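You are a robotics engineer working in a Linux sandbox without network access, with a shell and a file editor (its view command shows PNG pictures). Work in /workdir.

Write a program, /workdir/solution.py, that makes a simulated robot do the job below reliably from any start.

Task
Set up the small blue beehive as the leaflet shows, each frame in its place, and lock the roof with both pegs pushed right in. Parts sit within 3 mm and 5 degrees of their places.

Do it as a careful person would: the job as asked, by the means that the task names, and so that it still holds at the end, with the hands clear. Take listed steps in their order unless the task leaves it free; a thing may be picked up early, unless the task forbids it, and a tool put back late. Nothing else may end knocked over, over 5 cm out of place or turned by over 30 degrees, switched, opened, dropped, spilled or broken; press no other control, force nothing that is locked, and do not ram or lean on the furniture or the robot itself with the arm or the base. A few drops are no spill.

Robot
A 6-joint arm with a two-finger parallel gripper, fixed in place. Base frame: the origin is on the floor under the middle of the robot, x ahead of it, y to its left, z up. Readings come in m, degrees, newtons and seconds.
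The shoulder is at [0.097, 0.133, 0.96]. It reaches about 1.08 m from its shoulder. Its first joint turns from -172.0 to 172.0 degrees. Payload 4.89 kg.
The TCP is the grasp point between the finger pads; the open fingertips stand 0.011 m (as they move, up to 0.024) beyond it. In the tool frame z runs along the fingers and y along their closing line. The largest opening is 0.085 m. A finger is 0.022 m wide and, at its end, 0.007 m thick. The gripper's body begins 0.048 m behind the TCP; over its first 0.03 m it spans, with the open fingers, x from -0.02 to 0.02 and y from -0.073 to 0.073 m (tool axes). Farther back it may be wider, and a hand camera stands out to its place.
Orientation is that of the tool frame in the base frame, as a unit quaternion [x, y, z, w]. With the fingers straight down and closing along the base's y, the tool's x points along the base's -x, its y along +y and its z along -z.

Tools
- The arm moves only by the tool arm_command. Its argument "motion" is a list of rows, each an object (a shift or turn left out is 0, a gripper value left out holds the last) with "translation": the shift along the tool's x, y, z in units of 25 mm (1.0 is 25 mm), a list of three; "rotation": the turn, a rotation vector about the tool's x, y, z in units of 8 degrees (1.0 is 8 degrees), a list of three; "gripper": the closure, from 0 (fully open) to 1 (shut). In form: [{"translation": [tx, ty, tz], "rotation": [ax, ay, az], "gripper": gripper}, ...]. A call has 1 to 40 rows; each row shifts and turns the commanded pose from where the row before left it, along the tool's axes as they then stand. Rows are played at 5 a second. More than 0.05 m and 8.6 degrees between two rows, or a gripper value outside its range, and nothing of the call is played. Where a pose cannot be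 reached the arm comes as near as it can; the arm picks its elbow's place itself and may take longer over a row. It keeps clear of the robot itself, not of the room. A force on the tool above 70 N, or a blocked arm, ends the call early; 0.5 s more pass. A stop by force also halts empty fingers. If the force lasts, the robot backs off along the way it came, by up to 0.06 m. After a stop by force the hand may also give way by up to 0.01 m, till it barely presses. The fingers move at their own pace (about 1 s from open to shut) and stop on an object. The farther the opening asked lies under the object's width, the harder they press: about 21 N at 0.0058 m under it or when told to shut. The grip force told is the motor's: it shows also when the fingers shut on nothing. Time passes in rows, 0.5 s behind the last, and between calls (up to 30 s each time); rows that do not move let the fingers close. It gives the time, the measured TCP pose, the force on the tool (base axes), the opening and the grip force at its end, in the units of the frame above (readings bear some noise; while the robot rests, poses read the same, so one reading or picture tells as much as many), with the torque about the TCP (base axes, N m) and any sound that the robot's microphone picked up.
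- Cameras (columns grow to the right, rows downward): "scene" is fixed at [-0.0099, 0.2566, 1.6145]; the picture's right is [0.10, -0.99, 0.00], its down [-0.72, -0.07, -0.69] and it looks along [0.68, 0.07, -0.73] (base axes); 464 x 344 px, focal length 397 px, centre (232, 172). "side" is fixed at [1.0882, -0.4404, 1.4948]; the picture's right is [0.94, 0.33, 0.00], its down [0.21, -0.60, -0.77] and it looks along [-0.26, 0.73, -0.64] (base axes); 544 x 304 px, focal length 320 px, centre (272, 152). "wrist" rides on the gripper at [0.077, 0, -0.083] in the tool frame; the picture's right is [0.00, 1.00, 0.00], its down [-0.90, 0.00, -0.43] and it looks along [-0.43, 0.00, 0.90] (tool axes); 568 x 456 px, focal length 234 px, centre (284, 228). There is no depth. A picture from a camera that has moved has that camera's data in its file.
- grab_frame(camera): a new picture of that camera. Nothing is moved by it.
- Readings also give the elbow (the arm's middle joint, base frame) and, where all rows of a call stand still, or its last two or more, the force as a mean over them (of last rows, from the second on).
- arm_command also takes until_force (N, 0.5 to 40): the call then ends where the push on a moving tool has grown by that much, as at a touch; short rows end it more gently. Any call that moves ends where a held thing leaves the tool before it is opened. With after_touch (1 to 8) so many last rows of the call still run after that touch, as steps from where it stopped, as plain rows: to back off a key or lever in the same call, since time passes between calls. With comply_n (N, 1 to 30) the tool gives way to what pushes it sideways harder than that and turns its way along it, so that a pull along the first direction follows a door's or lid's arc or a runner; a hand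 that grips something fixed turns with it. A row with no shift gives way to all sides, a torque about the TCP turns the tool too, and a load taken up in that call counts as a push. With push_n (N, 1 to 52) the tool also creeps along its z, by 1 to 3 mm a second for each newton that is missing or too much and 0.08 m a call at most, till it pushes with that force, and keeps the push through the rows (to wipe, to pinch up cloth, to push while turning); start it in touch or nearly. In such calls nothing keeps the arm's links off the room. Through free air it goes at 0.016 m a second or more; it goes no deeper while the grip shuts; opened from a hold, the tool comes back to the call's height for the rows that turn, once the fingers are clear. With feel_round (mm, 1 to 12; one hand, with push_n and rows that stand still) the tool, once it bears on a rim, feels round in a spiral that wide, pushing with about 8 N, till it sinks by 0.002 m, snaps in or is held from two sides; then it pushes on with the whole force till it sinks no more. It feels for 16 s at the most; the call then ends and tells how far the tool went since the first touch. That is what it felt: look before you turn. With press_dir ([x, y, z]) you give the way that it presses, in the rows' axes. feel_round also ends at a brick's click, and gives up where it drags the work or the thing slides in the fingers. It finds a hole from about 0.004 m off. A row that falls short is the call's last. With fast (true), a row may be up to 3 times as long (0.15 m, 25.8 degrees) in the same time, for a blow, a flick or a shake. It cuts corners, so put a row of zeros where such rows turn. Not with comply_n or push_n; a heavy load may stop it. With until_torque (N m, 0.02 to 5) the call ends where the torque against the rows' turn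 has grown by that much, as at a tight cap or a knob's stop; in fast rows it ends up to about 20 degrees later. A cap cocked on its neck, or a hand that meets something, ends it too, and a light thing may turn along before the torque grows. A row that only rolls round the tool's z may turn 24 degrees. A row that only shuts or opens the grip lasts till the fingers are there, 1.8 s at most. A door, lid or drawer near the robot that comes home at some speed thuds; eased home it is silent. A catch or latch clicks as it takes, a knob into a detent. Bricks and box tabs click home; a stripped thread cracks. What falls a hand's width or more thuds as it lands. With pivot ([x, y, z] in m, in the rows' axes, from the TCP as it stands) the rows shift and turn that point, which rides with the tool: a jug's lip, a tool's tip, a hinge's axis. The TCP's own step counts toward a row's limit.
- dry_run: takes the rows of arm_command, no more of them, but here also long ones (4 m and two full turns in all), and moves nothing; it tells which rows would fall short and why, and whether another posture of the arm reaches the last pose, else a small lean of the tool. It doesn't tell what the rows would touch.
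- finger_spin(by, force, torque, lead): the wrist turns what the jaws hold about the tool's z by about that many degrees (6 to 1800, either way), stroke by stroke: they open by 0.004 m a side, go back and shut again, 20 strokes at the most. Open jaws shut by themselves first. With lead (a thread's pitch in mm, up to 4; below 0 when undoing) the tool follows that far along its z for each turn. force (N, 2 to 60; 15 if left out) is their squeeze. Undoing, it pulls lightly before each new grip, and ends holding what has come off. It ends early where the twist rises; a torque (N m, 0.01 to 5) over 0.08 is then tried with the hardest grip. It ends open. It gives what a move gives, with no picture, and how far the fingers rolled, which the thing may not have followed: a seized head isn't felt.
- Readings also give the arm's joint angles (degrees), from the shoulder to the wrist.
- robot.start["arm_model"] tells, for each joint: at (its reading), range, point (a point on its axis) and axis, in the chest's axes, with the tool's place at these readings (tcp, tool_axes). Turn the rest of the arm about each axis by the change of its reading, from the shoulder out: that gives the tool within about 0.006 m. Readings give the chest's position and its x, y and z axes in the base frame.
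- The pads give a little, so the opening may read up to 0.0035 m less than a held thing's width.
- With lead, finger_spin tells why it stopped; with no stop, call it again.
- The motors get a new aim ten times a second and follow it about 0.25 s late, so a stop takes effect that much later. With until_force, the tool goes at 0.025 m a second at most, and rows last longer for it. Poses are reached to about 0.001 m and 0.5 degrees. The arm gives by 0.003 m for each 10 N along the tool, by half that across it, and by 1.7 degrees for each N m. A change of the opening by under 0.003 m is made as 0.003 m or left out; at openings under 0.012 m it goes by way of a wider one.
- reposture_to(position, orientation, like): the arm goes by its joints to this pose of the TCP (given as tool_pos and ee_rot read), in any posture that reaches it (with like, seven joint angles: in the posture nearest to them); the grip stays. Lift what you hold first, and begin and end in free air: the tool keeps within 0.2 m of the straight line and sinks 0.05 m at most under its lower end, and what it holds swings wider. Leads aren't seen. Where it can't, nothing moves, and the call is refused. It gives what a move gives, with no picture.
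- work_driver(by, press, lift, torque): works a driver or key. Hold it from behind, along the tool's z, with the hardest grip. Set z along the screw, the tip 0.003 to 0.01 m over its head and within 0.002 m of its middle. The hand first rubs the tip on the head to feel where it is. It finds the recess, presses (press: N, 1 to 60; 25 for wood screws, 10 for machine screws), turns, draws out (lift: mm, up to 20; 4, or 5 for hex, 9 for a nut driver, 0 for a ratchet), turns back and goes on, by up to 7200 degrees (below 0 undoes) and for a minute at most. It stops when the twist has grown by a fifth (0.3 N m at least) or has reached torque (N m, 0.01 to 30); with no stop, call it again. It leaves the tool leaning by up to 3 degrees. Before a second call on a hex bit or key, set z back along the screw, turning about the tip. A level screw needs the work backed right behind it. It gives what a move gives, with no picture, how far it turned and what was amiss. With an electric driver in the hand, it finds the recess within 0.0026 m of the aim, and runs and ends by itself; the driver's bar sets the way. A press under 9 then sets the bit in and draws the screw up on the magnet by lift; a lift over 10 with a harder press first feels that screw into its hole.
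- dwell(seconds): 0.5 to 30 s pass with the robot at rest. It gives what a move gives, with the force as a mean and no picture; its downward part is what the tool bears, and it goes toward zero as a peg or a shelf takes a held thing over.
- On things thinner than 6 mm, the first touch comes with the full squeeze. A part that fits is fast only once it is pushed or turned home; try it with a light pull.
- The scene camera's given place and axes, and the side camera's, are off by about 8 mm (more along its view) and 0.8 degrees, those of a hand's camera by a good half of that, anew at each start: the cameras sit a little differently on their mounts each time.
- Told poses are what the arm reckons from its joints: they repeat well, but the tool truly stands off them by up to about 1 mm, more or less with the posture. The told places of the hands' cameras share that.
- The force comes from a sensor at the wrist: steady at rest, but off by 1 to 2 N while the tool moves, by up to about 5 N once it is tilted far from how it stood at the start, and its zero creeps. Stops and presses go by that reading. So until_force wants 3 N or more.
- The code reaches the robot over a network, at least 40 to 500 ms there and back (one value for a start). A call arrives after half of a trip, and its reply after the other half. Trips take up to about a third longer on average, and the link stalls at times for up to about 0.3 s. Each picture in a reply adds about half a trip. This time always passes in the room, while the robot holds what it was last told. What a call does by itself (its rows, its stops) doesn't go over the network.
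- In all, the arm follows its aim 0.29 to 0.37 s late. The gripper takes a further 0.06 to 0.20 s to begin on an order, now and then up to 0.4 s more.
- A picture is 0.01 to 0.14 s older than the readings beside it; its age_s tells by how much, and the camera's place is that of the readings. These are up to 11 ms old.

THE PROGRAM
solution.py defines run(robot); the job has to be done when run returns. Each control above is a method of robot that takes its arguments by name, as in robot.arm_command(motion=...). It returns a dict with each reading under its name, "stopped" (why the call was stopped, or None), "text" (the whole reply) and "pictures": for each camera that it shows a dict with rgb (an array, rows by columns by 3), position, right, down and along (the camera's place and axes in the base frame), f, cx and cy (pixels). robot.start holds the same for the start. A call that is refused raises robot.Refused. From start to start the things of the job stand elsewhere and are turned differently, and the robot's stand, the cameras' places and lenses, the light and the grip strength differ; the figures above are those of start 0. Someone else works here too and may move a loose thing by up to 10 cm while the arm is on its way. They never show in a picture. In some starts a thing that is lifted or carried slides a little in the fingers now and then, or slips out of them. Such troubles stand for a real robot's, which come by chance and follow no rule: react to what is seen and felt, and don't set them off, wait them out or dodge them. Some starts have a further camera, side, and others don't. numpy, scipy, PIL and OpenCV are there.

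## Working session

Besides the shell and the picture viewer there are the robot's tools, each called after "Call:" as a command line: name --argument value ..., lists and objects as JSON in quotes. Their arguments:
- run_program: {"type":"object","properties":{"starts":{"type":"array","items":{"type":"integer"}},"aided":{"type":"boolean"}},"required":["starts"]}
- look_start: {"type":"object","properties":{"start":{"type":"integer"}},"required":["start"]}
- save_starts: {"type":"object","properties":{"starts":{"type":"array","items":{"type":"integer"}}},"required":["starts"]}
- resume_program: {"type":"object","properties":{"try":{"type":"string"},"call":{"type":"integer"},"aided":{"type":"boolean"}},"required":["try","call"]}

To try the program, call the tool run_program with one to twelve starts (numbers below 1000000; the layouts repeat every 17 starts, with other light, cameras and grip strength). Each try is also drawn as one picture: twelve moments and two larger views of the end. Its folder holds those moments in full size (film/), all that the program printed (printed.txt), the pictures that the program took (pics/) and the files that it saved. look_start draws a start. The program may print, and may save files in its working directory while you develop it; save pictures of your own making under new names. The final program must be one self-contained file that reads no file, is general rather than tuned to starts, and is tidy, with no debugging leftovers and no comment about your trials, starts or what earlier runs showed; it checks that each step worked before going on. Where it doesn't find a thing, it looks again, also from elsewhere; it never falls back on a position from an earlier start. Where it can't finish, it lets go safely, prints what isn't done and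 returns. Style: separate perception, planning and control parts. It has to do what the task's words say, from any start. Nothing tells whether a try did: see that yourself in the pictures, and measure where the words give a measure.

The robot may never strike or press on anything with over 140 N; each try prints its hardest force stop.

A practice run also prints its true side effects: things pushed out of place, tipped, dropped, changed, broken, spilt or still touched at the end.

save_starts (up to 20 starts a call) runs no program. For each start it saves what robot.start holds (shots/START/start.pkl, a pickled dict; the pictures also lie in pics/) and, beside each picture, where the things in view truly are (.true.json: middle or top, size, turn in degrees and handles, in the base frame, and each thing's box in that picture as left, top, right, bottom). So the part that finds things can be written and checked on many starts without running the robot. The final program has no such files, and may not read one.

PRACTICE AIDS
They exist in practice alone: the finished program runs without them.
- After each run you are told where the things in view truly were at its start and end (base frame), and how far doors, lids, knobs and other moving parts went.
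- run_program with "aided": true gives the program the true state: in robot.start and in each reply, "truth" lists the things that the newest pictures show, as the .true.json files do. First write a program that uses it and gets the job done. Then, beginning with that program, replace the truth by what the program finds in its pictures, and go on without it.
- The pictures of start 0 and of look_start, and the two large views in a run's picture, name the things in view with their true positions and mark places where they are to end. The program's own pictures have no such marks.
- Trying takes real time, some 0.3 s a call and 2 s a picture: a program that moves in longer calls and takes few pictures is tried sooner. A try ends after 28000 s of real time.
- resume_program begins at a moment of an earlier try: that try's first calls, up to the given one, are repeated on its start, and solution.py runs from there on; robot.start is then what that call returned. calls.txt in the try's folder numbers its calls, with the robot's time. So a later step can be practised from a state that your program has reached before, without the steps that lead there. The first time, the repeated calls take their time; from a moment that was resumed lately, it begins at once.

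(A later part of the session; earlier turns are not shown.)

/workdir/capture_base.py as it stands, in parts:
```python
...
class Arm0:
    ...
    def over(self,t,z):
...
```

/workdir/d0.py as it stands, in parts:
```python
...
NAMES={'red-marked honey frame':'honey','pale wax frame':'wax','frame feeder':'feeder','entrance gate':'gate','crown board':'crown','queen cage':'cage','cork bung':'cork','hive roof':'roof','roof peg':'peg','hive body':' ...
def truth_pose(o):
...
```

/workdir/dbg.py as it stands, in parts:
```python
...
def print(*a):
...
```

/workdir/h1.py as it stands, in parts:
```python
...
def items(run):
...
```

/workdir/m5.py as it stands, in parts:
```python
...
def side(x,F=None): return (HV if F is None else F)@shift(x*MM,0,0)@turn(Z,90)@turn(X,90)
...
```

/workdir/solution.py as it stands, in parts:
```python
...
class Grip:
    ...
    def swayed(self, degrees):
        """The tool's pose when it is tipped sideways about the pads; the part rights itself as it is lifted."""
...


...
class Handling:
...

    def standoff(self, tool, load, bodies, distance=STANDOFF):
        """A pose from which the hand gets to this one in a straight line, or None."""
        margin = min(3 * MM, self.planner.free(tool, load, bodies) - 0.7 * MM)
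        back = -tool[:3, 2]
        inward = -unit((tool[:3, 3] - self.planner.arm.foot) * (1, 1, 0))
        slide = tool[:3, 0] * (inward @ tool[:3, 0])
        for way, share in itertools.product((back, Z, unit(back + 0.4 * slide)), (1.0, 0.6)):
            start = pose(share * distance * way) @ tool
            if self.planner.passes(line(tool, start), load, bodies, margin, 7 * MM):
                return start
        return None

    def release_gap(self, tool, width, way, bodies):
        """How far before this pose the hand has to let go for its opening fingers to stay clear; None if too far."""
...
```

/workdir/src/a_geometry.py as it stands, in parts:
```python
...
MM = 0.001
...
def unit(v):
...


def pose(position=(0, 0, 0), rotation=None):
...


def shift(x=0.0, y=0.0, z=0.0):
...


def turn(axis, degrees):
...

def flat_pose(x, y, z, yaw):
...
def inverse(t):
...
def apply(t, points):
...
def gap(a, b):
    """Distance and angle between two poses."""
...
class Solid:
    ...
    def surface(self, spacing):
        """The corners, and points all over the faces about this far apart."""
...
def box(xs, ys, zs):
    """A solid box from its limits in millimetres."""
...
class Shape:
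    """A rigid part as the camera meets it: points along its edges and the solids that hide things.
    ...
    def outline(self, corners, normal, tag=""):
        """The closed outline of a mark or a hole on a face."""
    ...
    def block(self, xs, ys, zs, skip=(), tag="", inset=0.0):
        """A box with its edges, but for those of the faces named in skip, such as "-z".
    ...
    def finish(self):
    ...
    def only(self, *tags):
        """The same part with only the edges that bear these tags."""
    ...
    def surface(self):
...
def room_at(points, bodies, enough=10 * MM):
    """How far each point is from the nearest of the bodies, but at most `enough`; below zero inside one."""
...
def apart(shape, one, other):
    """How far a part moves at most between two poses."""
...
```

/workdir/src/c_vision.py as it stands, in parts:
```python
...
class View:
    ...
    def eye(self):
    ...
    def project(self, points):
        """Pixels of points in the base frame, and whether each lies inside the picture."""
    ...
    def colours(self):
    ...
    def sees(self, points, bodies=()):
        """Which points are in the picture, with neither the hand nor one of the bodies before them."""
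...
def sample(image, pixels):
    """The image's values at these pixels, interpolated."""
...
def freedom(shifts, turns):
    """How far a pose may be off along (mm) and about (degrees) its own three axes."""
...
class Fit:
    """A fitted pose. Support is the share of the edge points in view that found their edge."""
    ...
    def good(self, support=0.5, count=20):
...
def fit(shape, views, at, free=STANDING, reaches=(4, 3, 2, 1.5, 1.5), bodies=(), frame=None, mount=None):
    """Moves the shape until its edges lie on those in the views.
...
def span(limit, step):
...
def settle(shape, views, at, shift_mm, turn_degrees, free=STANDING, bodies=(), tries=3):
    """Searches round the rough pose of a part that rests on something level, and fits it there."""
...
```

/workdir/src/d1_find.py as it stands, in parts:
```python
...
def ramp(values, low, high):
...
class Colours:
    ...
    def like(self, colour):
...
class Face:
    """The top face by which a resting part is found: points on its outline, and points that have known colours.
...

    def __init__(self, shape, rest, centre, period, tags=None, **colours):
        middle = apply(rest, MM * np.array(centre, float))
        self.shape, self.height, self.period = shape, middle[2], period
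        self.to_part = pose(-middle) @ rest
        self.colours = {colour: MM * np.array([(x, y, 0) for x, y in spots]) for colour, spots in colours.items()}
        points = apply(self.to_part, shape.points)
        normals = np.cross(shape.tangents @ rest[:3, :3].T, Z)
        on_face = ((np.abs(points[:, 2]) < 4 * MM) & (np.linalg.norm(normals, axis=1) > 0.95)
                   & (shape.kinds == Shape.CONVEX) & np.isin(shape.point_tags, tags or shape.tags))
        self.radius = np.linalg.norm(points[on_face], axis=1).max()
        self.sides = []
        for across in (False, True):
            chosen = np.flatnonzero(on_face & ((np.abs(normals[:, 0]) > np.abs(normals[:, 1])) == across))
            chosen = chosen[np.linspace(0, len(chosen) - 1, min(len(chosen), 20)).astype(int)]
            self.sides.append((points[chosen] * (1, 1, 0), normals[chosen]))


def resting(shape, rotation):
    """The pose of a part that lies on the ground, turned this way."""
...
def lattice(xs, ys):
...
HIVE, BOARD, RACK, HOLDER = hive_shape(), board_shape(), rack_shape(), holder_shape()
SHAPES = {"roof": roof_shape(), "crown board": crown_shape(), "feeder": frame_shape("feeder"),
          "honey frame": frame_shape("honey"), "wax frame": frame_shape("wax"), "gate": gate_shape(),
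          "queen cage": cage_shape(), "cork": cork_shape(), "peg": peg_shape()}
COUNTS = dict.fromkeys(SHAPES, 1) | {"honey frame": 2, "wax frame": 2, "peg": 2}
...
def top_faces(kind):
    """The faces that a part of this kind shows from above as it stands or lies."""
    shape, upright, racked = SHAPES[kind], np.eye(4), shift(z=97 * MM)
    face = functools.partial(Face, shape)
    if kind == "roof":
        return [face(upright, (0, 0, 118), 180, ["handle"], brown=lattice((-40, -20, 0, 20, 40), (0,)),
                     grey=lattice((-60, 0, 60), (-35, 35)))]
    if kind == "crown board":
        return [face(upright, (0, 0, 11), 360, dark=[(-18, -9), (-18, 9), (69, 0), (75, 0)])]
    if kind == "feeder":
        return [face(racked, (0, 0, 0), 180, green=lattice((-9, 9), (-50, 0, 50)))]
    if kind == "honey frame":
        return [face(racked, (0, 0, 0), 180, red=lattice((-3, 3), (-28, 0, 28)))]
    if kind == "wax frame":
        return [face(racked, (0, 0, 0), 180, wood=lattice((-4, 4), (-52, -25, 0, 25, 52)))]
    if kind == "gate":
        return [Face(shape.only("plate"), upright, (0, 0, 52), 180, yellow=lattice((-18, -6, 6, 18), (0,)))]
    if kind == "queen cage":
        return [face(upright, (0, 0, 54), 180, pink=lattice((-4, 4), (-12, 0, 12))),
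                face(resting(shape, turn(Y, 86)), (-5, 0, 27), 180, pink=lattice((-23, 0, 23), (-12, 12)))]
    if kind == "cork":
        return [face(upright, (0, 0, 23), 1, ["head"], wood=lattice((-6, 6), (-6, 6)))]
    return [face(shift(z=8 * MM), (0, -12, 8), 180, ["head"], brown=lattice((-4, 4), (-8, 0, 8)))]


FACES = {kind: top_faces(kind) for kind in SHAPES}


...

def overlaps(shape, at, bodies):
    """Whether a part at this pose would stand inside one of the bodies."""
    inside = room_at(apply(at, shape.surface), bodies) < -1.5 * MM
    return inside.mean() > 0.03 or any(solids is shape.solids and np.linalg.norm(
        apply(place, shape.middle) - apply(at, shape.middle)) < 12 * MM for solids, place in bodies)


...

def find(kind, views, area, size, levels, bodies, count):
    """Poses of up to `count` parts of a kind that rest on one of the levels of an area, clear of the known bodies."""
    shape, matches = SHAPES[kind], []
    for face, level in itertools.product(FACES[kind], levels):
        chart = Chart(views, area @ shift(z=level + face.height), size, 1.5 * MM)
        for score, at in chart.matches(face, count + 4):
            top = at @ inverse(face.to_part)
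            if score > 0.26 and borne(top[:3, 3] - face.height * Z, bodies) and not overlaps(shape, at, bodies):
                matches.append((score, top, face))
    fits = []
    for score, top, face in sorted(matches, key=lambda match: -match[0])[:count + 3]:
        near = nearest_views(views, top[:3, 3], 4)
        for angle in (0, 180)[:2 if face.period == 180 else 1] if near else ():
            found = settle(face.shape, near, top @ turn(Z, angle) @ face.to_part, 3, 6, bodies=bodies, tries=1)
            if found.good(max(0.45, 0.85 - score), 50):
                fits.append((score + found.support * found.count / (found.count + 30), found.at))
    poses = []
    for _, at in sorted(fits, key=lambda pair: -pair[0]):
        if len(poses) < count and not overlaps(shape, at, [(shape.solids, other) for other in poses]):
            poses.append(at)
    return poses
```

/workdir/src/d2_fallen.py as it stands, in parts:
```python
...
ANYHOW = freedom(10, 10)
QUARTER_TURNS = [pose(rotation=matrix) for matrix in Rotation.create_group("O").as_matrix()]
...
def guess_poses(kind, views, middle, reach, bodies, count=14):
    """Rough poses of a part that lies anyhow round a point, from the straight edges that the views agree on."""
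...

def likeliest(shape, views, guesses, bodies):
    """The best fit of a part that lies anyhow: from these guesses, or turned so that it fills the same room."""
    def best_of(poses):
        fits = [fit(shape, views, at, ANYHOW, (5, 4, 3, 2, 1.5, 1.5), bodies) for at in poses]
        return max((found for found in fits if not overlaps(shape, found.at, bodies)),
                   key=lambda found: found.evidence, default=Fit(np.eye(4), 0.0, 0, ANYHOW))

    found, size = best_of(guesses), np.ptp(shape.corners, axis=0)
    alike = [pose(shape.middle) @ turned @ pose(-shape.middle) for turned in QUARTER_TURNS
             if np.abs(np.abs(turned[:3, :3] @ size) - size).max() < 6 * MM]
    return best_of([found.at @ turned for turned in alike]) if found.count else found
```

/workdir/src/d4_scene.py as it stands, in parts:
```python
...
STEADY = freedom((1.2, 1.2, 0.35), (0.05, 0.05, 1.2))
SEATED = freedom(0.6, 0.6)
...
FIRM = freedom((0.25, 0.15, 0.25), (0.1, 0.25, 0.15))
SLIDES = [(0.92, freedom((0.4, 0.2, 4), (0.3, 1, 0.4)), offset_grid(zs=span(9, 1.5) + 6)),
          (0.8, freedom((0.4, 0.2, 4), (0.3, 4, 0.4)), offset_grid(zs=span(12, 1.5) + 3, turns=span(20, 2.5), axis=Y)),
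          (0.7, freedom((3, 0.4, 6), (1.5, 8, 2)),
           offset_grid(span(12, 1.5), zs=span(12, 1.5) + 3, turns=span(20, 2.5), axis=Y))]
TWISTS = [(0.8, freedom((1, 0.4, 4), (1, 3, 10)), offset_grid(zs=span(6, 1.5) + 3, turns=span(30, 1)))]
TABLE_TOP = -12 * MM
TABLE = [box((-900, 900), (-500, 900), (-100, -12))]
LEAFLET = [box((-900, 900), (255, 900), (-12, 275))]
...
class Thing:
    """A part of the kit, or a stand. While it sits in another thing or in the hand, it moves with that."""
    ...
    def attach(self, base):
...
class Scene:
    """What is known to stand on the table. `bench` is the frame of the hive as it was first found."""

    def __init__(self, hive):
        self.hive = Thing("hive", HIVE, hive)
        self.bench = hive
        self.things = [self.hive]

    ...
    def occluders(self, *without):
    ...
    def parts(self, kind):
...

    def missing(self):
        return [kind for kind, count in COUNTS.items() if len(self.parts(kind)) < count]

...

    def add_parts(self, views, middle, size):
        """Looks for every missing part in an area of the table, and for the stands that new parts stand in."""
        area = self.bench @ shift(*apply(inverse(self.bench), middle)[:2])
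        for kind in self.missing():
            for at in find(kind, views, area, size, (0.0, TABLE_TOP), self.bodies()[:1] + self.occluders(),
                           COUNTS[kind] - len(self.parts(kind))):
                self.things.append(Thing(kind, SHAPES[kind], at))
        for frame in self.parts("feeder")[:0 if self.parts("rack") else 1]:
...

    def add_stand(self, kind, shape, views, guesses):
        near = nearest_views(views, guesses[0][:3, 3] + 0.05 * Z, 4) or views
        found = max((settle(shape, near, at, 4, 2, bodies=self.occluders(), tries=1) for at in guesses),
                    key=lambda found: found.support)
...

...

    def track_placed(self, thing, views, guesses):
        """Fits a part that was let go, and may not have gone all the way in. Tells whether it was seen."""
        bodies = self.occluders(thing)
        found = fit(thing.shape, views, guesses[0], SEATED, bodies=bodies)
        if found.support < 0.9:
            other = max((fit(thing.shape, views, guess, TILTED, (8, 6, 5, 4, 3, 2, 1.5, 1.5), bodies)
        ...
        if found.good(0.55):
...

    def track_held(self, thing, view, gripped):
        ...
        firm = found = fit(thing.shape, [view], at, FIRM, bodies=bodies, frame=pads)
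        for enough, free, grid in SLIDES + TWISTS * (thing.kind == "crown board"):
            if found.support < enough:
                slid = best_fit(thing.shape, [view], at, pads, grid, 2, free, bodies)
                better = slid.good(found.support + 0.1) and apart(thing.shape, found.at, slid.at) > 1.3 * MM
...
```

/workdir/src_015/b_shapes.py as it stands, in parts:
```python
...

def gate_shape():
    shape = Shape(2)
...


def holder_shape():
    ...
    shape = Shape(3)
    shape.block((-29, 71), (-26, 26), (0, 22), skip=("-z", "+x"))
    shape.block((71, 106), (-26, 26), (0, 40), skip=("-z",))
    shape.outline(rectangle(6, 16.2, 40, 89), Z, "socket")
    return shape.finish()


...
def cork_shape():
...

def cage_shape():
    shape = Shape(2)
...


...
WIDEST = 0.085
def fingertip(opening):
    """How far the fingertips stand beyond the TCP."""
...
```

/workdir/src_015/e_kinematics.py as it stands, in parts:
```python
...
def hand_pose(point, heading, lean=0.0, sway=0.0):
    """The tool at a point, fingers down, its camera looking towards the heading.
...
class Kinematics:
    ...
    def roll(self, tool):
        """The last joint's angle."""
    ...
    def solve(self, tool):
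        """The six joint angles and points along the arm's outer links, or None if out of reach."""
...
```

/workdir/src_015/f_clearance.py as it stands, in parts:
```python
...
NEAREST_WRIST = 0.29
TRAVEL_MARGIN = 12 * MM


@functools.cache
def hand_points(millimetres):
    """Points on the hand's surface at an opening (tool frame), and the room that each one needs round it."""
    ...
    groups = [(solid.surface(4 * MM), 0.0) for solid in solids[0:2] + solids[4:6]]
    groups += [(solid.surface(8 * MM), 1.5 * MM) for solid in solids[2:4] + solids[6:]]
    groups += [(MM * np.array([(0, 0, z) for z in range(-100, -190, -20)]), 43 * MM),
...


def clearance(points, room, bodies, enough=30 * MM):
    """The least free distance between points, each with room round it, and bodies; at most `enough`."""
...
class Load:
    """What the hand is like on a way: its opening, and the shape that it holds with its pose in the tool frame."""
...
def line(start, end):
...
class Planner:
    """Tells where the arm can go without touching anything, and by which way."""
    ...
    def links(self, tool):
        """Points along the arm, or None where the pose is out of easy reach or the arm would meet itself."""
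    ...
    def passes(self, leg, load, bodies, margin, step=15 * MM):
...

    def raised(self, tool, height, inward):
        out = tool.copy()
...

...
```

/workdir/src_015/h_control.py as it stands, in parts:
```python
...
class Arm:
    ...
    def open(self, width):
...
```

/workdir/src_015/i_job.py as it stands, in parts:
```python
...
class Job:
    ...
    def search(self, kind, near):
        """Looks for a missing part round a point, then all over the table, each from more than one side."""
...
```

View /workdir/v/a.png

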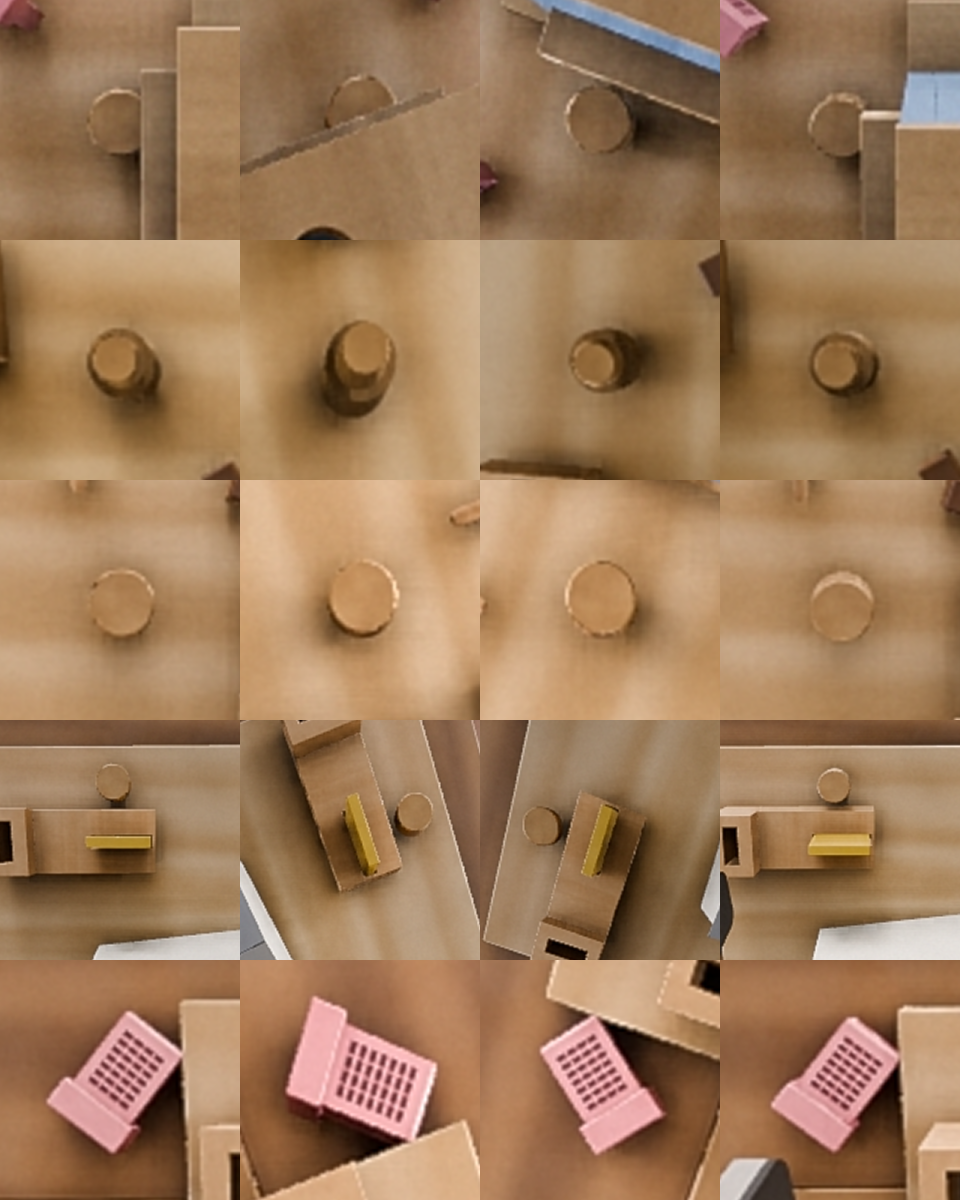

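```bash
cd /workdir; python - <<'E'
import re
def sub(p,a,b,n=1):
    s=open(p).read(); assert a in s,(p,a); open(p,'w').write(s.replace(a,b) if n==0 else s.replace(a,b,n))
# holder with its slot
sub('src/b_shapes.py','''    shape.block((-29, 71), (-26, 26), (0, 22), skip=("-z", "+x"))
''','''    shape.block((-29, 71), (-26, 26), (0, 22), skip=("-z", "+x"))
    shape.solids = [box((-29, 71), (-26, -4.5), (0, 22)), box((-29, 71), (4.5, 26), (0, 22)),
                    box((-29, -25), (-26, 26), (0, 22)), box((25, 71), (-26, 26), (0, 22))]
''')
sub('src/b_shapes.py','''def gate_shape():''','''def cork_section():
    """The outline that the cork shows from above when it lies on its side."""
    shape = Shape(2)
    shape.solids = cork_shape().solids
    shape.outline(np.array([(x * side, 0, z) for side in (1, -1)
                            for x, z in ((8.5, 0), (9.3, 9), (14, 9), (14, 23))[::side]]), Y)
    return shape.finish()


def gate_shape():''')
s=open('src/b_shapes.py').read(); m=re.search(r'def cork_section.*?\n\n\n',s,re.S); s=s.replace(m[0],'').replace('def cage_shape',m[0]+'def cage_shape'); open('src/b_shapes.py','w').write(s)

p='src/d1_find.py'
sub(p,'''    def __init__(self, shape, rest, centre, period, tags=None, **colours):
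        middle = apply(rest, MM * np.array(centre, float))
        self.shape, self.height, self.period = shape, middle[2], period
''','''    def __init__(self, shape, rest, centre, period, tags=None, **colours):
        middle = apply(rest, MM * np.array(centre, float))
        self.height, self.period = middle[2], period
''')
sub(p,'''        return [Face(shape.only("plate"), upright, (0, 0, 52), 180, yellow=lattice((-18, -6, 6, 18), (0,)))]''',
'''        return [face(upright, (0, 0, 52), 180, yellow=lattice((-18, -6, 6, 18), (0,)))]''')
sub(p,'''FACES = {kind: top_faces(kind) for kind in SHAPES}
''','''def tumbled_faces(kind):
    """Further faces of the small parts, whose edges are too short or round to find them by once they have tumbled."""
    shape = SHAPES[kind]
    if kind == "cork":
        return [Face(shape, resting(shape, turn(X, 180)), (0, 0, 0), 1, ["stub"], wood=lattice((-4, 4), (-4, 4))),
                Face(cork_section(), resting(shape, turn(X, 90)), (0, 0, 14), 360)]
    if kind == "peg":
        return [Face(shape, resting(shape, turn(X, 90)), (0, 0, 0), 90, ["head"], brown=lattice((-6, 6), (-6, 6)))]
    return []
''')
sub(p,'''def overlaps(shape, at, bodies):
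    """Whether a part at this pose would stand inside one of the bodies."""
    inside = room_at(apply(at, shape.surface), bodies) < -1.5 * MM
''','''def overlaps(shape, at, bodies, depth=1.5 * MM):
    """Whether a part at this pose would stand inside one of the bodies."""
    inside = room_at(apply(at, shape.surface), bodies) < -depth
''')
sub(p,'''def find(kind, views, area, size, levels, bodies, count):
    """Poses of up to `count` parts of a kind that rest on one of the levels of an area, clear of the known bodies."""
    shape, matches = SHAPES[kind], []
    for face, level in itertools.product(FACES[kind], levels):
''','''def find(shape, faces, views, area, size, levels, bodies, count):
    """Poses of up to `count` parts that rest on one of the levels of an area with one of these faces up."""
    matches = []
    for face, level in itertools.product(faces, levels):
''')
sub(p,'settle(face.shape, near,','settle(shape, near,')

p='src/d2_fallen.py'
s=open(p).read(); s=s[:s.index('def likeliest')]+'''def likeliest(shape, views, guesses, bodies):
    """The best fit of a part that lies anyhow: from these guesses, or turned so that it fills the same room."""
    def best_of(poses):
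        fits = [fit(shape, views, at, ANYHOW, (5, 4, 3, 2, 1.5, 1.5), bodies) for at in poses]
        return max((found for found in fits if not overlaps(shape, found.at, bodies, 3 * MM)),
                   key=lambda found: found.evidence, default=Fit(np.eye(4), 0.0, 0, ANYHOW))

    found, size = best_of(guesses), np.ptp(shape.corners, axis=0)
    alike = [pose(shape.middle) @ turned @ pose(-shape.middle) for turned in QUARTER_TURNS
             if np.abs(np.abs(turned[:3, :3] @ size) - size).max() < 6 * MM]
    other = best_of([found.at @ turned for turned in alike]) if found.count else found
    return other if other.evidence > found.evidence + 5 else found


def frame_kind(views, at, bodies):
    """Tells a honey frame from a wax frame, by the red mark on its top and by the colour of its comb."""
    top = apply(at, MM * np.array([(x, y, 0.5) for x, y in lattice((-3, 3), span(28, 7))]))
    comb = apply(at, MM * np.array(list(itertools.product((-9.5, 9.5), (-20, 0, 20), (-35, -45, -55)))))
    votes = 0.0
    for view, (points, colour, sign) in itertools.product(views, ((top, "red", 1), (comb, "yellow", -1))):
        seen = points[view.sees(points, [(SHAPES["wax frame"].solids, at), *bodies])]
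        votes += sign * np.sum(sample(view.colours.like(colour).astype(np.float32), view.project(seen)[0]) - 0.3)
    return "honey frame" if votes > 0 else "wax frame"
'''
open(p,'w').write(s)

p='src/d4_scene.py'
sub(p,'''TABLE_TOP = -12 * MM
''','''GROUNDS = MM * np.array([0, -12])
LEDGES = MM * np.array([12, 22, 122])
''')
sub(p,'''    def __init__(self, hive):
        self.hive = Thing("hive", HIVE, hive)
''','''    def __init__(self):
        self.hive, self.bench, self.things = None, None, []

    def begin(self, hive):
        self.hive = Thing("hive", HIVE, hive)
''')
sub(p,'''    def missing(self):''','''    def loose(self):
        return [thing for thing in self.things if thing.kind in SHAPES and thing.base is None]

    def missing(self):''')
s=open(p).read(); a=s.index('    def add_parts('); b=s.index('    def add_stand(')
s=s[:a]+'''    def find(self, kind, faces, views, middle, size, levels):
        area = self.bench @ shift(*apply(inverse(self.bench), middle)[:2])
        return find(SHAPES[kind], faces, views, area, size, levels, self.bodies()[:1] + self.occluders(),
                    COUNTS[kind] - len(self.parts(kind)))

    def add_parts(self, views):
        """Takes stock of the parts as they are laid out."""
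        for kind in self.missing():
            poses = self.find(kind, top_faces(kind), views, apply(self.bench, (0.02, -0.04, 0)), (1.2, 0.6), GROUNDS)
            self.things += [Thing(kind, SHAPES[kind], at) for at in poses]
        self.add_stands(views)

    def add_strays(self, views, middle):
        """Looks round a point for the missing parts, however they may lie. Gives those that it found."""
        found = []
        for kind in self.missing():
            small = tumbled_faces(kind)
            level = self.find(kind, top_faces(kind) + small, views, middle, (0.44, 0.44),
                              [*GROUNDS, *LEDGES] if small else GROUNDS)
            guesses = [] if small else guess_poses(kind, views, middle, 0.25, self.bodies())
            best = likeliest(SHAPES[kind], views, level + guesses, self.occluders())
            level = [at for at in level if not best.good(0.6, 100) or apart(SHAPES[kind], at, best.at) < 4 * MM]
            for at in level[:1] or [best.at] * best.good(0.6, 100):
                if not kind.endswith("frame") or frame_kind(views, at, self.occluders()) == kind:
                    found.append(Thing(kind, SHAPES[kind], at))
                    self.things.append(found[-1])
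        return found

    def add_stands(self, views):
        """Adds the stands that the feeder and the gate come in."""
        for frame in self.parts("feeder")[:0 if self.parts("rack") else 1]:
            self.add_stand("rack", RACK, views, [frame.at @ shift(x * MM, 0, -97 * MM) for x in span(92, 46)])
        for gate in self.parts("gate")[:0 if self.parts("holder") else 1]:
            self.add_stand("holder", HOLDER, views, [gate.at, gate.at @ turn(Z, 180)])

'''+s[b:]
a=s.index('    def track_placed(')
s=s[:a]+'''    def refit(self, thing, views):
        """Fits a loose part anew, however it may lie. Tells whether it is there."""
        bodies = self.occluders(thing)
        steady = fit(thing.shape, views, thing.at, STEADY, bodies=bodies)
        free = likeliest(thing.shape, views, [thing.at], bodies)
        turned = free.count and gap(free.at, thing.at)[1] > 45 and free.evidence > steady.evidence
        found = free if turned or free.good(steady.support + 0.08, 50) else steady
        if found.good(0.5, 40):
            thing.at = found.at
        return found.good(0.5, 40)

'''+s[a:]
s=s.replace('''        """Fits a part that was let go, and may not have gone all the way in. Tells whether it was seen."""
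        bodies = self.occluders(thing)
        found = fit(thing.shape, views, guesses[0], SEATED, bodies=bodies)
''','''        """Fits a part that may not have gone all the way in. Tells whether it is there; None if it is out of sight."""
        bodies = self.occluders(thing)
        found = fit(thing.shape, views, guesses[0], SEATED, bodies=bodies)
        if found.count < 20:
            return None
''')
s=s.replace('''            if found.support < enough:
''','''            if found.support < enough and firm.count >= least:
''').replace("for enough, free, grid in SLIDES","for enough, least, free, grid in SLIDES")
s=s.replace("SLIDES = [(0.92, freedom","SLIDES = [(0.92, 0, freedom").replace("(0.8, freedom((0.4, 0.2, 4), (0.3, 4, 0.4)), offset_grid","(0.8, 0, freedom((0.4, 0.2, 4), (0.3, 4, 0.4)),\n           offset_grid").replace("(0.7, freedom((3,","(0.7, 80, freedom((3,").replace("TWISTS = [(0.8, freedom","TWISTS = [(0.8, 0, freedom")
open(p,'w').write(s)

p='src/f_clearance.py'
sub(p,'''(solid.surface(8 * MM), 1.5 * MM)''','''(solid.surface(8 * MM), 4 * MM)''')
sub(p,'''TRAVEL_MARGIN = 12 * MM
''','''TRAVEL_MARGIN = 12 * MM
STANDOFF = 0.07
''')
sub(p,'''    def raised(self''','''    def standoff(self, tool, load, bodies, distance=STANDOFF):
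        """A pose from which the hand gets to this one in a straight line, or None."""
        margin = min(3 * MM, self.free(tool, load, bodies) - 0.7 * MM)
        back = -tool[:3, 2]
        inward = -unit((tool[:3, 3] - self.arm.foot) * (1, 1, 0))
        slide = tool[:3, 0] * (inward @ tool[:3, 0])
        for way, share in itertools.product((back, Z, unit(back + 0.4 * slide)), (1.0, 0.6)):
            start = pose(share * distance * way) @ tool
            if self.passes(line(tool, start), load, bodies, margin, 7 * MM):
                return start
        return None

    def raised(self''')
E
cat > src/g_grips.py <<'E'
# ======================================================================================
# Planning: the leaflet's steps, and grips for them
# ======================================================================================

class Step:
    """A part's place in the thing that takes it, and the stops before it where the hand waits and looks.

    The stops are offsets from the place (mm). From the last one the part goes straight in.
    """

    def __init__(self, name, kind, site, place, *stops):
        self.name, self.kind, self.site, self.place = name, kind, site, place
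        self.stops = [pose(MM * np.array(stop)) @ place for stop in stops]
        self.way = -unit(stops[-1])
        self.rest = place @ shift(0, -1 * MM, -1 * MM) @ turn(X, 7) if site == "roof" else place
        self.part = None

    def before(self, distance):
        """The part's pose in its site, this far before its place."""
        return pose(-distance * self.way) @ self.place

    def met_by(self, local):
        """Whether a part with this pose in the site sits in its place. How deep a peg sits is told by touch."""
        off = apply(local, SHAPES[self.kind].middle) - apply(self.rest, SHAPES[self.kind].middle)
        askew = min(gap(local @ symmetry, self.rest)[1] for symmetry in symmetries(self.kind))
        if self.kind == "peg":
            return np.linalg.norm(off * (1, 0.3, 1)) < 3 * MM and askew < 50
        return np.linalg.norm(off) < 2.5 * MM and askew < 20 and local[:3, 2] @ self.rest[:3, 2] > np.cos(np.radians(4))


def set_down(kind, place):
    """A step that only sets a part down, at this pose over the board."""
    return Step(f"{kind} on the board", kind, "board", place, (0, 0, 25))


ROOF_PLACE = shift(z=75 * MM)


def leaflet():
    def place(*millimetres):
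        return pose(MM * np.array(millimetres))

    frames = [("honey frame", 1), ("honey frame", 4), ("wax frame", 2), ("wax frame", 3), ("feeder", 5)]
    return [Step("gate in its guides", "gate", "hive", place(0, -72, 12), (0, -20, 40), (0, 0, 36)),
            *(Step(f"{kind} in slot {slot}", kind, "hive", place(36 * (slot - 3), 0, 110), (0, 0, 105), (0, 0, 26))
              for kind, slot in frames),
            Step("crown board on the hive", "crown board", "hive", place(0, 0, 111), (0, 0, 70), (0, 0, 14)),
            Step("cork in the round hole", "cork", "crown board", place(72, 0, 2), (0, 0, 45), (0, 0, 17)),
            Step("queen cage in the slot", "queen cage", "crown board", place(-18, 0, -29), (0, 0, 75), (0, 0, 47)),
            Step("roof on the hive", "roof", "hive", ROOF_PLACE, (0, 0, 85)),
            Step("left peg in", "peg", "roof", place(-54, -75, 11), (0, -60, 0), (0, -27, 0)),
            Step("right peg in", "peg", "roof", place(54, -75, 11), (0, -60, 0), (0, -27, 0))]


def symmetries(kind):
    """The turns after which a part looks and fits the same."""
    if kind == "cork":
        return [turn(Z, angle) for angle in range(0, 360, 15)]
    if kind == "peg":
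        return [turn(Y, angle) for angle in range(0, 360, 90)]
    return [turn(Z, angle) for angle in ((0,) if kind in ("roof", "crown board") else (0, 180))]


def rests(kind):
    """The poses in which a part can be set down on level ground."""
    tipped = {"gate": [turn(X, 90)], "queen cage": [turn(Y, 86)], "cork": [turn(X, 90)],
              "honey frame": [turn(X, 99)], "wax frame": [turn(X, 99)], "feeder": [turn(X, 99)]}
    return [resting(SHAPES[kind], rotation) for rotation in [np.eye(4), *tipped.get(kind, ())]]


class Grip:
    """A way to hold a part: its width there (mm), and the hand's pose at the fingertips in the part's frame."""

    def __init__(self, width, tips, cost=0.0):
        self.width, self.cost = width * MM, cost
        self.tool = tips @ shift(z=-fingertip(self.width))
        pads = tips @ shift(z=-6 * MM)
        self.swayed = {sway: pads @ turn(X, sway) @ inverse(pads) @ self.tool for sway in (0, 6, -6, 12, -12)}


def grip_over(width, x, lowest, heading, lean, cost=0.0):
    """A grip whose pads are centred over a spot on the part's x axis and reach down to a height."""
    tips = turn(Z, heading)[:3, 0] * 5 * np.tan(np.radians(lean)) + (x, 0, lowest + 11 * abs(np.sin(np.radians(lean))))
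    return Grip(width, hand_pose(MM * tips, heading, lean), cost + abs(lean) / 20)


def grip_before(width, farthest, lowest, lean, cost):
    """A grip that leans away from a wall behind the part: its pads reach to a limit in y and down to a height."""
    tips = (0, farthest - 11 * np.cos(np.radians(lean)), lowest + 11 * np.sin(np.radians(lean)))
    return Grip(width, hand_pose(MM * np.array(tips), 90, lean), cost)


@functools.cache
def grips(kind):
    """The ways to hold a part of this kind for putting it in its place."""
    if kind == "gate":
        return [grip_before(48, 3, 32, lean, abs(lean - 20) / 10) for lean in (15, 20, 25)]
    if kind == "crown board":
        return [grip_over(20, 23, 14, heading, lean, 2 * abs(np.cos(np.radians(heading))))
                for heading in range(0, 360, 30) for lean in (0, 10)]
    if kind == "cork":
        return [grip_over(28, 0, 11.5, heading, lean, abs(heading - 90) / 90)
                for heading in (30, 60, 90, 120, 150) for lean in (0, 10)]
    if kind == "queen cage":
        standing = [grip_over(width, 0, 43, heading, lean)
                    for width, heading in ((16, 90), (16, 270), (36, 0), (36, 180)) for lean in (0, 10, 20)]
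        return standing + [Grip(36, hand_pose(MM * np.array((-1.5, 0, 46.5)), heading, lean), 3)
                           for heading, lean in ((0, 45), (180, -45))]
    if kind == "roof":
        return [grip_over(16, 0, 102, heading, lean) for heading in (0, 180) for lean in (0, 10, -10, 20, -20)]
    if kind == "peg":
        return [grip_before(16, -3.5, -6.5, lean, abs(lean - 25) / 10) for lean in (20, 25, 30)]
    return [grip_over(22, 0, -8, 90, lean) for lean in (0, 10)]


PEG_PUSH = grip_before(0, -24, -9.3, 25, 0)
PAD = MM * np.array([(x, 0, -z) for x in range(-10, 11, 2) for z in range(1, 30, 2)])


def pinch_boxes(kind):
    """Boxes within a part (mm) whose opposite faces can be pinched, each with the axes across which they can."""
    if kind == "gate":
        return [(((-24, 24), (-4, 4), (0, 52)), (X, Y, Z))]
    if kind == "queen cage":
        return [(((-8, 8), (-18, 18), (40, 54)), (X, Y)), (((-6.5, 6.5), (-15, 15), (0, 40)), (Y,)),
                (((-6.5, 6.5), (-15, 15), (0, 54)), (Z,))]
    if kind == "cork":
        return [(((-14, 14), (-12, 12), (9, 23)), (X,)), (((-10, 10), (-10, 10), (0, 23)), (Z,))]
    if kind == "peg":
        return [(((-8, 8), (-24, 0), (-8, 8)), (X,))]
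    if kind in ("roof", "crown board"):
        return []
    body = (-11, 11) if kind == "feeder" else (-9, 9)
    return [(((-11, 11), (-60, 60), (-18, 0)), (X,)), (((-11, 11), (30, 60), (-18, 0)), (X,)),
            ((body, (28, 48), (-85, -13)), (X,)), ((body, (-48, 48), (-85, -65)), (X,)),
            (((-11, 11), (48, 60), (-12, 0)), (Z,))]


def pinch(shape, limits, axis, angle, margin):
    """A grip on a box within a part: as near the part's middle as it can be while the pads stay short of the box's
    far sides. None if too little of the pads would bear, or if the hand would meet the part."""
    low, high = MM * np.array(limits, float).T
    width, across = abs((high - low) @ axis), np.roll(axis, 1)
    anchor = np.where(axis, (low + high) / 2, np.clip(shape.middle, low, high))
    tips = pose(anchor, np.column_stack([across, axis, np.cross(across, axis)])) @ turn(Y, angle) @ shift(z=7 * MM)
    ahead = np.sign(tips[:3, 2].round(3))
    reach = (ahead * apply(tips, MM * np.array([(-11, 0, 0), (11, 0, 0)]))).max(0)
    tips[:3, 3] -= ahead * np.maximum(reach - np.where(ahead > 0, high, -low) + margin, 0)
    pad = apply(tips, PAD)
    bearing = pad[((pad > low) & (pad < high)).all(1)]
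    if len(bearing) < 10:
        return None
    grip = Grip(width / MM, tips, 20 / len(bearing) + np.linalg.norm(bearing.mean(0) - shape.middle) / (30 * MM))
    hand = hand_points(round(width / MM) + 6)[0]
    return grip if clearance(apply(grip.tool, hand), 0, [(shape.solids, np.eye(4))]) > 0.5 * MM else None


@functools.cache
def moving_grips(kind):
    """All grips that are good enough to move a part to a better spot, or to turn it over."""
    found = [pinch(SHAPES[kind], limits, sign * axis, angle, margin * MM) for limits, axes in pinch_boxes(kind)
             for axis, sign, angle, margin in itertools.product(axes, (1, -1), range(5, 360, 10), (1.3, 3))]
    return grips(kind) + [grip for grip in found if grip]


class Transfer:
    """How to take a part: the turn that renames its sides, the grip, and the hand's pose and opening as it comes.

    The hand may come swayed sideways from the grip's own pose; the part then rights itself between the pads.
    """

    def __init__(self, symmetry, grip, tool, opening, cost):
        self.symmetry, self.grip, self.tool, self.opening, self.cost = symmetry, grip, tool, opening, cost


class Handling:
    """Chooses grips that suit both where a part lies and where it is to go. `failed` lists tool poses to shun."""

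    STEEP = -0.55

    def __init__(self, planner, scene):
        self.planner, self.scene = planner, scene
        self.failed = []

    def strain(self, tool):
        """A cost for poses near the ends of the arm's range."""
        (_, _, bend, _, _, roll), _ = self.planner.arm.solve(tool)
        return (roll / 150) ** 4 + 2 * ramp(bend, 35, 14)

    def failures(self, tool, distance=6 * MM, angle=8):
        return sum(np.all(np.less(gap(tool, other), (distance, angle))) for other in self.failed)

    def release_gap(self, tool, width, way, bodies, margin=0.8 * MM):
        """How far before this pose the hand has to let go for its opening fingers to stay clear; None if too far."""
        load = Load(width + 4 * MM)
        for distance in MM * np.arange(0, 21):
            if self.planner.free(pose(-distance * way) @ tool, load, bodies) >= margin:
                return distance
        return None

    def takings(self, kind, at, choices, bodies):
        """Ways to take a part with these grips, each given with a cost: one way for each grip, the best first."""
        options = []
        for symmetry, (grip, cost) in itertools.product(symmetries(kind), choices):
            for sway, local in grip.swayed.items():
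                tool = at @ symmetry @ local
                if tool[2, 2] < self.STEEP and self.planner.links(tool) is not None and self.failures(tool) < 2:
                    total = cost + grip.cost + self.strain(tool) + abs(sway) / 2 + 1 + tool[2, 2] + 3 * self.failures(tool)
                    options += [Transfer(symmetry, grip, local, min(WIDEST, grip.width + spare * MM), total + more)
                                for spare, more in ((14, 0), (9, 0.5), (6, 1.5))]
        offered = set()
        for option in sorted(options, key=lambda option: option.cost):
            tool, load = at @ option.symmetry @ option.tool, Load(option.opening)
            if (option.grip not in offered and self.planner.free(tool, load, bodies) >= 0.8 * MM
                    and self.planner.standoff(tool, load, bodies) is not None):
                offered.add(option.grip)
                yield option

    def placing(self, tool, width, step, bodies):
        """The cost of bringing a part to a step's place with the tool at this pose in its frame; None if it cannot."""
        site = self.scene.parts(step.site)[0].at
        last, first = site @ step.place @ tool, site @ step.stops[0] @ tool
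        if last[2, 2] > self.STEEP or self.planner.links(last) is None or self.planner.links(first) is None:
            return None
        if step.site == "board":
            return self.strain(last) if self.planner.free(last, Load(width + 4 * MM), bodies) > 0.8 * MM else None
        early = self.release_gap(last, width, site[:3, :3] @ step.way, bodies)
        return None if early is None else self.strain(last) + early / (5 * MM)

    def spots(self, part):
        """Steps that set a part down on a free stretch of the board, in each way that it can rest."""
        board = self.scene.parts("board")[0]
        others, found = self.scene.occluders(part, board), []
        for rest, yaw in itertools.product(rests(part.kind), range(0, 360, 45)):
            centred = pose(-apply(rest, part.shape.middle) * (1, 1, 0)) @ rest
            places = (flat_pose(x * MM, -110 * MM, 0, yaw) @ centred for x in (60, 0, 120, -60, 180, -120, -180, -240))
            free = (place for place in places
                    if clearance(apply(board.at @ place, part.shape.surface), 0, others) > 22 * MM)
            found += [set_down(part.kind, place) for place in itertools.islice(free, 1)]
        return found

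    def hop(self, takings, onward, bodies):
        """The best of the takings with which the part can be set down on one of these spots, given with their costs."""
        options = [(taking.cost + cost, taking, spot) for cost, spot in onward for taking in takings]
        for cost, taking, spot in sorted(options, key=lambda option: option[0]):
            if self.placing(taking.grip.tool, taking.grip.width, spot, bodies) is not None:
                return cost, taking, spot
        return None

    def plan(self, part, step):
        """How to take a part, and the step to take it to: its own if a grip suits both ends, else a spot on the board
        from which it gets there with one or two new grips. None if there is no way."""
        bodies, board = self.scene.bodies(part), self.scene.parts("board")[0].at
        choices = [(grip, self.placing(grip.tool, grip.width, step, bodies)) for grip in grips(part.kind)]
        choices = [(grip, cost) for grip, cost in choices if cost is not None]

        def direct(at):
            return next(self.takings(part.kind, at, choices, bodies), None)

        def moving(at):
            return list(self.takings(part.kind, at, [(grip, 0) for grip in moving_grips(part.kind)], bodies))

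        if taking := direct(part.at):
            return taking, step
        takings, spots = moving(part.at), self.spots(part)
        last = [(taking.cost, spot) for spot in spots if (taking := direct(board @ spot.place))]
        found = self.hop(takings, last, bodies)
        for spot in spots if found is None else ():
            first = self.hop(takings, [(0, spot)], bodies)
            if first and self.hop(moving(board @ spot.place), last, bodies):
                found = first
                break
        return found and found[1:]
E
cat > g1.py <<'E'
from d0 import *
import sys
from multiprocessing import Pool
LAY={};START={}
for k in range(17):
    d={}
    for f in sorted(glob.glob(f'shots/{k}/pics/*.true.json')):
        t=json.load(open(f)); t=t if isinstance(t,list) else t.get('things',t)
        for o in t: d[(o['name'],tuple(o['centre']))]=o
    LAY[k]=list(d.values()); START[k]=pickle.load(open(f'shots/{k}/start.pkl','rb'))
K={'roof':'roof','crown':'crown board','feeder':'feeder','honey':'honey frame','wax':'wax frame','gate':'gate','cage':'queen cage','cork':'cork','peg':'peg'}
def scene_of(k):
    g=[o for o in LAY[k] if o['name']=='entrance gate'][0]['centre']
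    H=flat_pose(g[0]-0.124,g[1]+0.298,0.752,-45)@shift(0,0.0165,0)
    sc=Scene(); sc.begin(H); sc.things.append(Thing('board',BOARD,H@shift(y=-0.0547)))
    for o in LAY[k]:
        n=NAMES.get(o['name'])
        if n in K:
            at=truth_pose(o)
            if n=='cage' and o['tilt']>40:
                at=flat_pose(*o['centre'][:2],0.740,o['yaw']+180)@resting(SHAPES['queen cage'],turn(Y,86)); at[:2,3]+=np.array(o['centre'][:2])-apply(at,(0,0,0.027))[:2]
            sc.things.append(Thing(K[n],SHAPES[K[n]],at))
    sc.things.append(Thing('rack',RACK,sc.parts('feeder')[0].at@shift(z=-0.097)))
    sc.things.append(Thing('holder',HOLDER,sc.parts('gate')[0].at))
    return sc
def chain(hd,sc,part,st):
    out=''
    for hop in range(4):
        r=hd.plan(part,st)
        if r is None: return out+' NONE'
        o,to=r; out+=f' {o.cost:.1f}'
        if to is st: return out
        out+=f' >{to.place[0,3]*1000:.0f},z{to.place[2,2]:.1f} w{o.grip.width*1000:.0f}'; part.at=sc.parts('board')[0].at@to.place
    return out+' LOOP'
def job(k):
    sc=scene_of(k); pl=Planner(START[k]); hd=Handling(pl,sc); out=f'{k:2d}'; t=time.time()
    for st in leaflet():
        site=sc.parts(st.site)[0]; c=[p for p in sc.parts(st.kind) if p.base is None]
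        if not c: out+=f' | {st.kind[:4]} unseen'; continue
        part=c[0]; out+=f' | {st.kind[:3]}'+chain(hd,sc,part,st)
        part.at=site.at@st.place; part.attach(site)
    return out+' %.1fs'%(time.time()-t)
if __name__=='__main__':
    with Pool(2) as p: print('\n'.join(p.map(job,range(17),1)))
E
OMP_NUM_THREADS=1 python g1.py
```

```text
 0 | gat 0.1 | hon 3.0 | hon 0.0 | wax 0.6 | wax 0.6 | fee 3.0 | cro 0.0 | cor 0.0 | que 0.5 >-87,z0.1 w30 3.7 | roo 0.6 | peg 0.1 | peg 1.7 6.9s
 1 | gat 0.1 | hon 3.0 | hon 0.0 | wax 0.6 | wax 0.6 | fee 3.0 | cro 0.0 | cor 0.0 | que 0.4 >-27,z0.1 w30 3.8 | roo 1.4 | peg 0.7 >61,z1.0 w16 0.1 | peg 0.8 15.8s
 2 | gat 0.1 | hon 3.0 | hon 0.0 | wax 0.6 | wax 0.6 | fee 3.0 | cro 0.0 | cor 0.0 | que 0.0 | roo 0.9 | peg 0.7 >61,z1.0 w16 0.1 | peg 0.3 3.9s
 3 | gat 0.1 | hon 3.0 | hon 0.0 | wax 0.6 | wax 0.6 | fee 3.0 | cro 0.0 | cor 0.0 | que 0.0 | roo 0.1 | peg 0.7 | peg 0.1 1.1s
 4 | gat 0.1 | hon 3.0 | hon 0.0 | wax 0.6 | wax 0.6 | fee 3.0 | cro 0.0 | cor 0.0 | que 0.6 | roo 1.1 | peg 0.7 >61,z1.0 w16 0.1 | peg 1.1 6.1s
 5 | gat 0.1 | hon 3.0 | hon 0.0 | wax 0.6 | wax 0.6 | fee 3.0 | cro 1.1 | cor 0.0 | que 0.0 | roo 1.5 | peg 2.0 >61,z1.0 w16 0.1 | peg 0.1 6.1s
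 6 | gat 0.1 | hon 3.0 | hon 0.0 | wax 0.6 | wax 0.6 | fee 3.0 | cro 1.0 | cor 0.0 | que 0.0 | roo 0.4 | peg 0.7 >60,z1.0 w16 0.1 | peg 0.1 4.2s
 7 | gat 0.1 | hon 3.0 | hon 0.0 | wax 0.6 | wax 0.6 | fee 3.0 | cro 0.0 | cor 0.0 | que 0.0 | roo 0.2 | peg 0.1 | peg 0.1 1.1s
 8 | gat 0.1 | hon 3.0 | hon 0.0 | wax 0.6 | wax 0.6 | fee 3.0 | cro 0.0 | cor 0.0 | que 0.0 | roo 0.1 | peg 0.1 | peg 1.1 1.2s
 9 | gat 0.1 | hon 3.0 | hon 0.0 | wax 0.6 | wax 0.6 | fee 3.0 | cro 0.0 | cor 0.0 | que 0.1 | roo 1.5 | peg 2.7 | peg 0.7 >61,z1.0 w16 0.1 6.1s
10 | gat 0.1 | hon 3.0 | hon 0.0 | wax 0.6 | wax 0.6 | fee 3.0 | cro 0.0 | cor 0.0 | que 0.0 | roo 0.1 | peg 0.6 | peg 0.7 >61,z1.0 w16 0.2 6.3s
11 | gat 0.1 | hon 3.0 | hon 0.0 | wax 0.6 | wax 0.6 | fee 3.0 | cro 1.5 | cor 0.0 | que 7.6 | roo 1.4 | peg 0.2 | peg 0.1 1.1s
12 | gat 0.1 | hon 3.0 | hon 0.0 | wax 0.6 | wax 0.6 | fee 3.0 | cro 0.0 | cor 0.0 | que 0.0 | roo 0.1 | peg 0.7 | peg 0.1 1.1s
13 | gat 0.1 | hon 3.0 | hon 0.0 | wax 0.6 | wax 0.6 | fee 3.0 | cro 0.7 | cor 0.0 | que 0.0 | roo 0.3 | peg 0.1 | peg 0.1 1.2s
14 | gat 0.1 | hon 3.0 | hon 0.0 | wax 0.6 | wax 0.6 | fee 3.0 | cro 0.0 | cor 0.0 | que 0.1 | roo 0.8 | peg 0.1 | peg 0.1 1.1s
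15 | gat 0.1 | hon 3.0 | hon 0.0 | wax 0.6 | wax 0.6 | fee 3.0 | cro 0.0 | cor 0.0 | que 0.0 | roo 0.9 | peg 2.7 | peg 0.2 1.3s
16 | gat 0.1 | hon 3.0 | hon 0.0 | wax 0.6 | wax 0.6 | fee 3.0 | cro 0.0 | cor 0.0 | que 0.0 | roo 5.3 | peg 0.7 >60,z1.0 w16 0.1 | peg 0.1 5.7s
```

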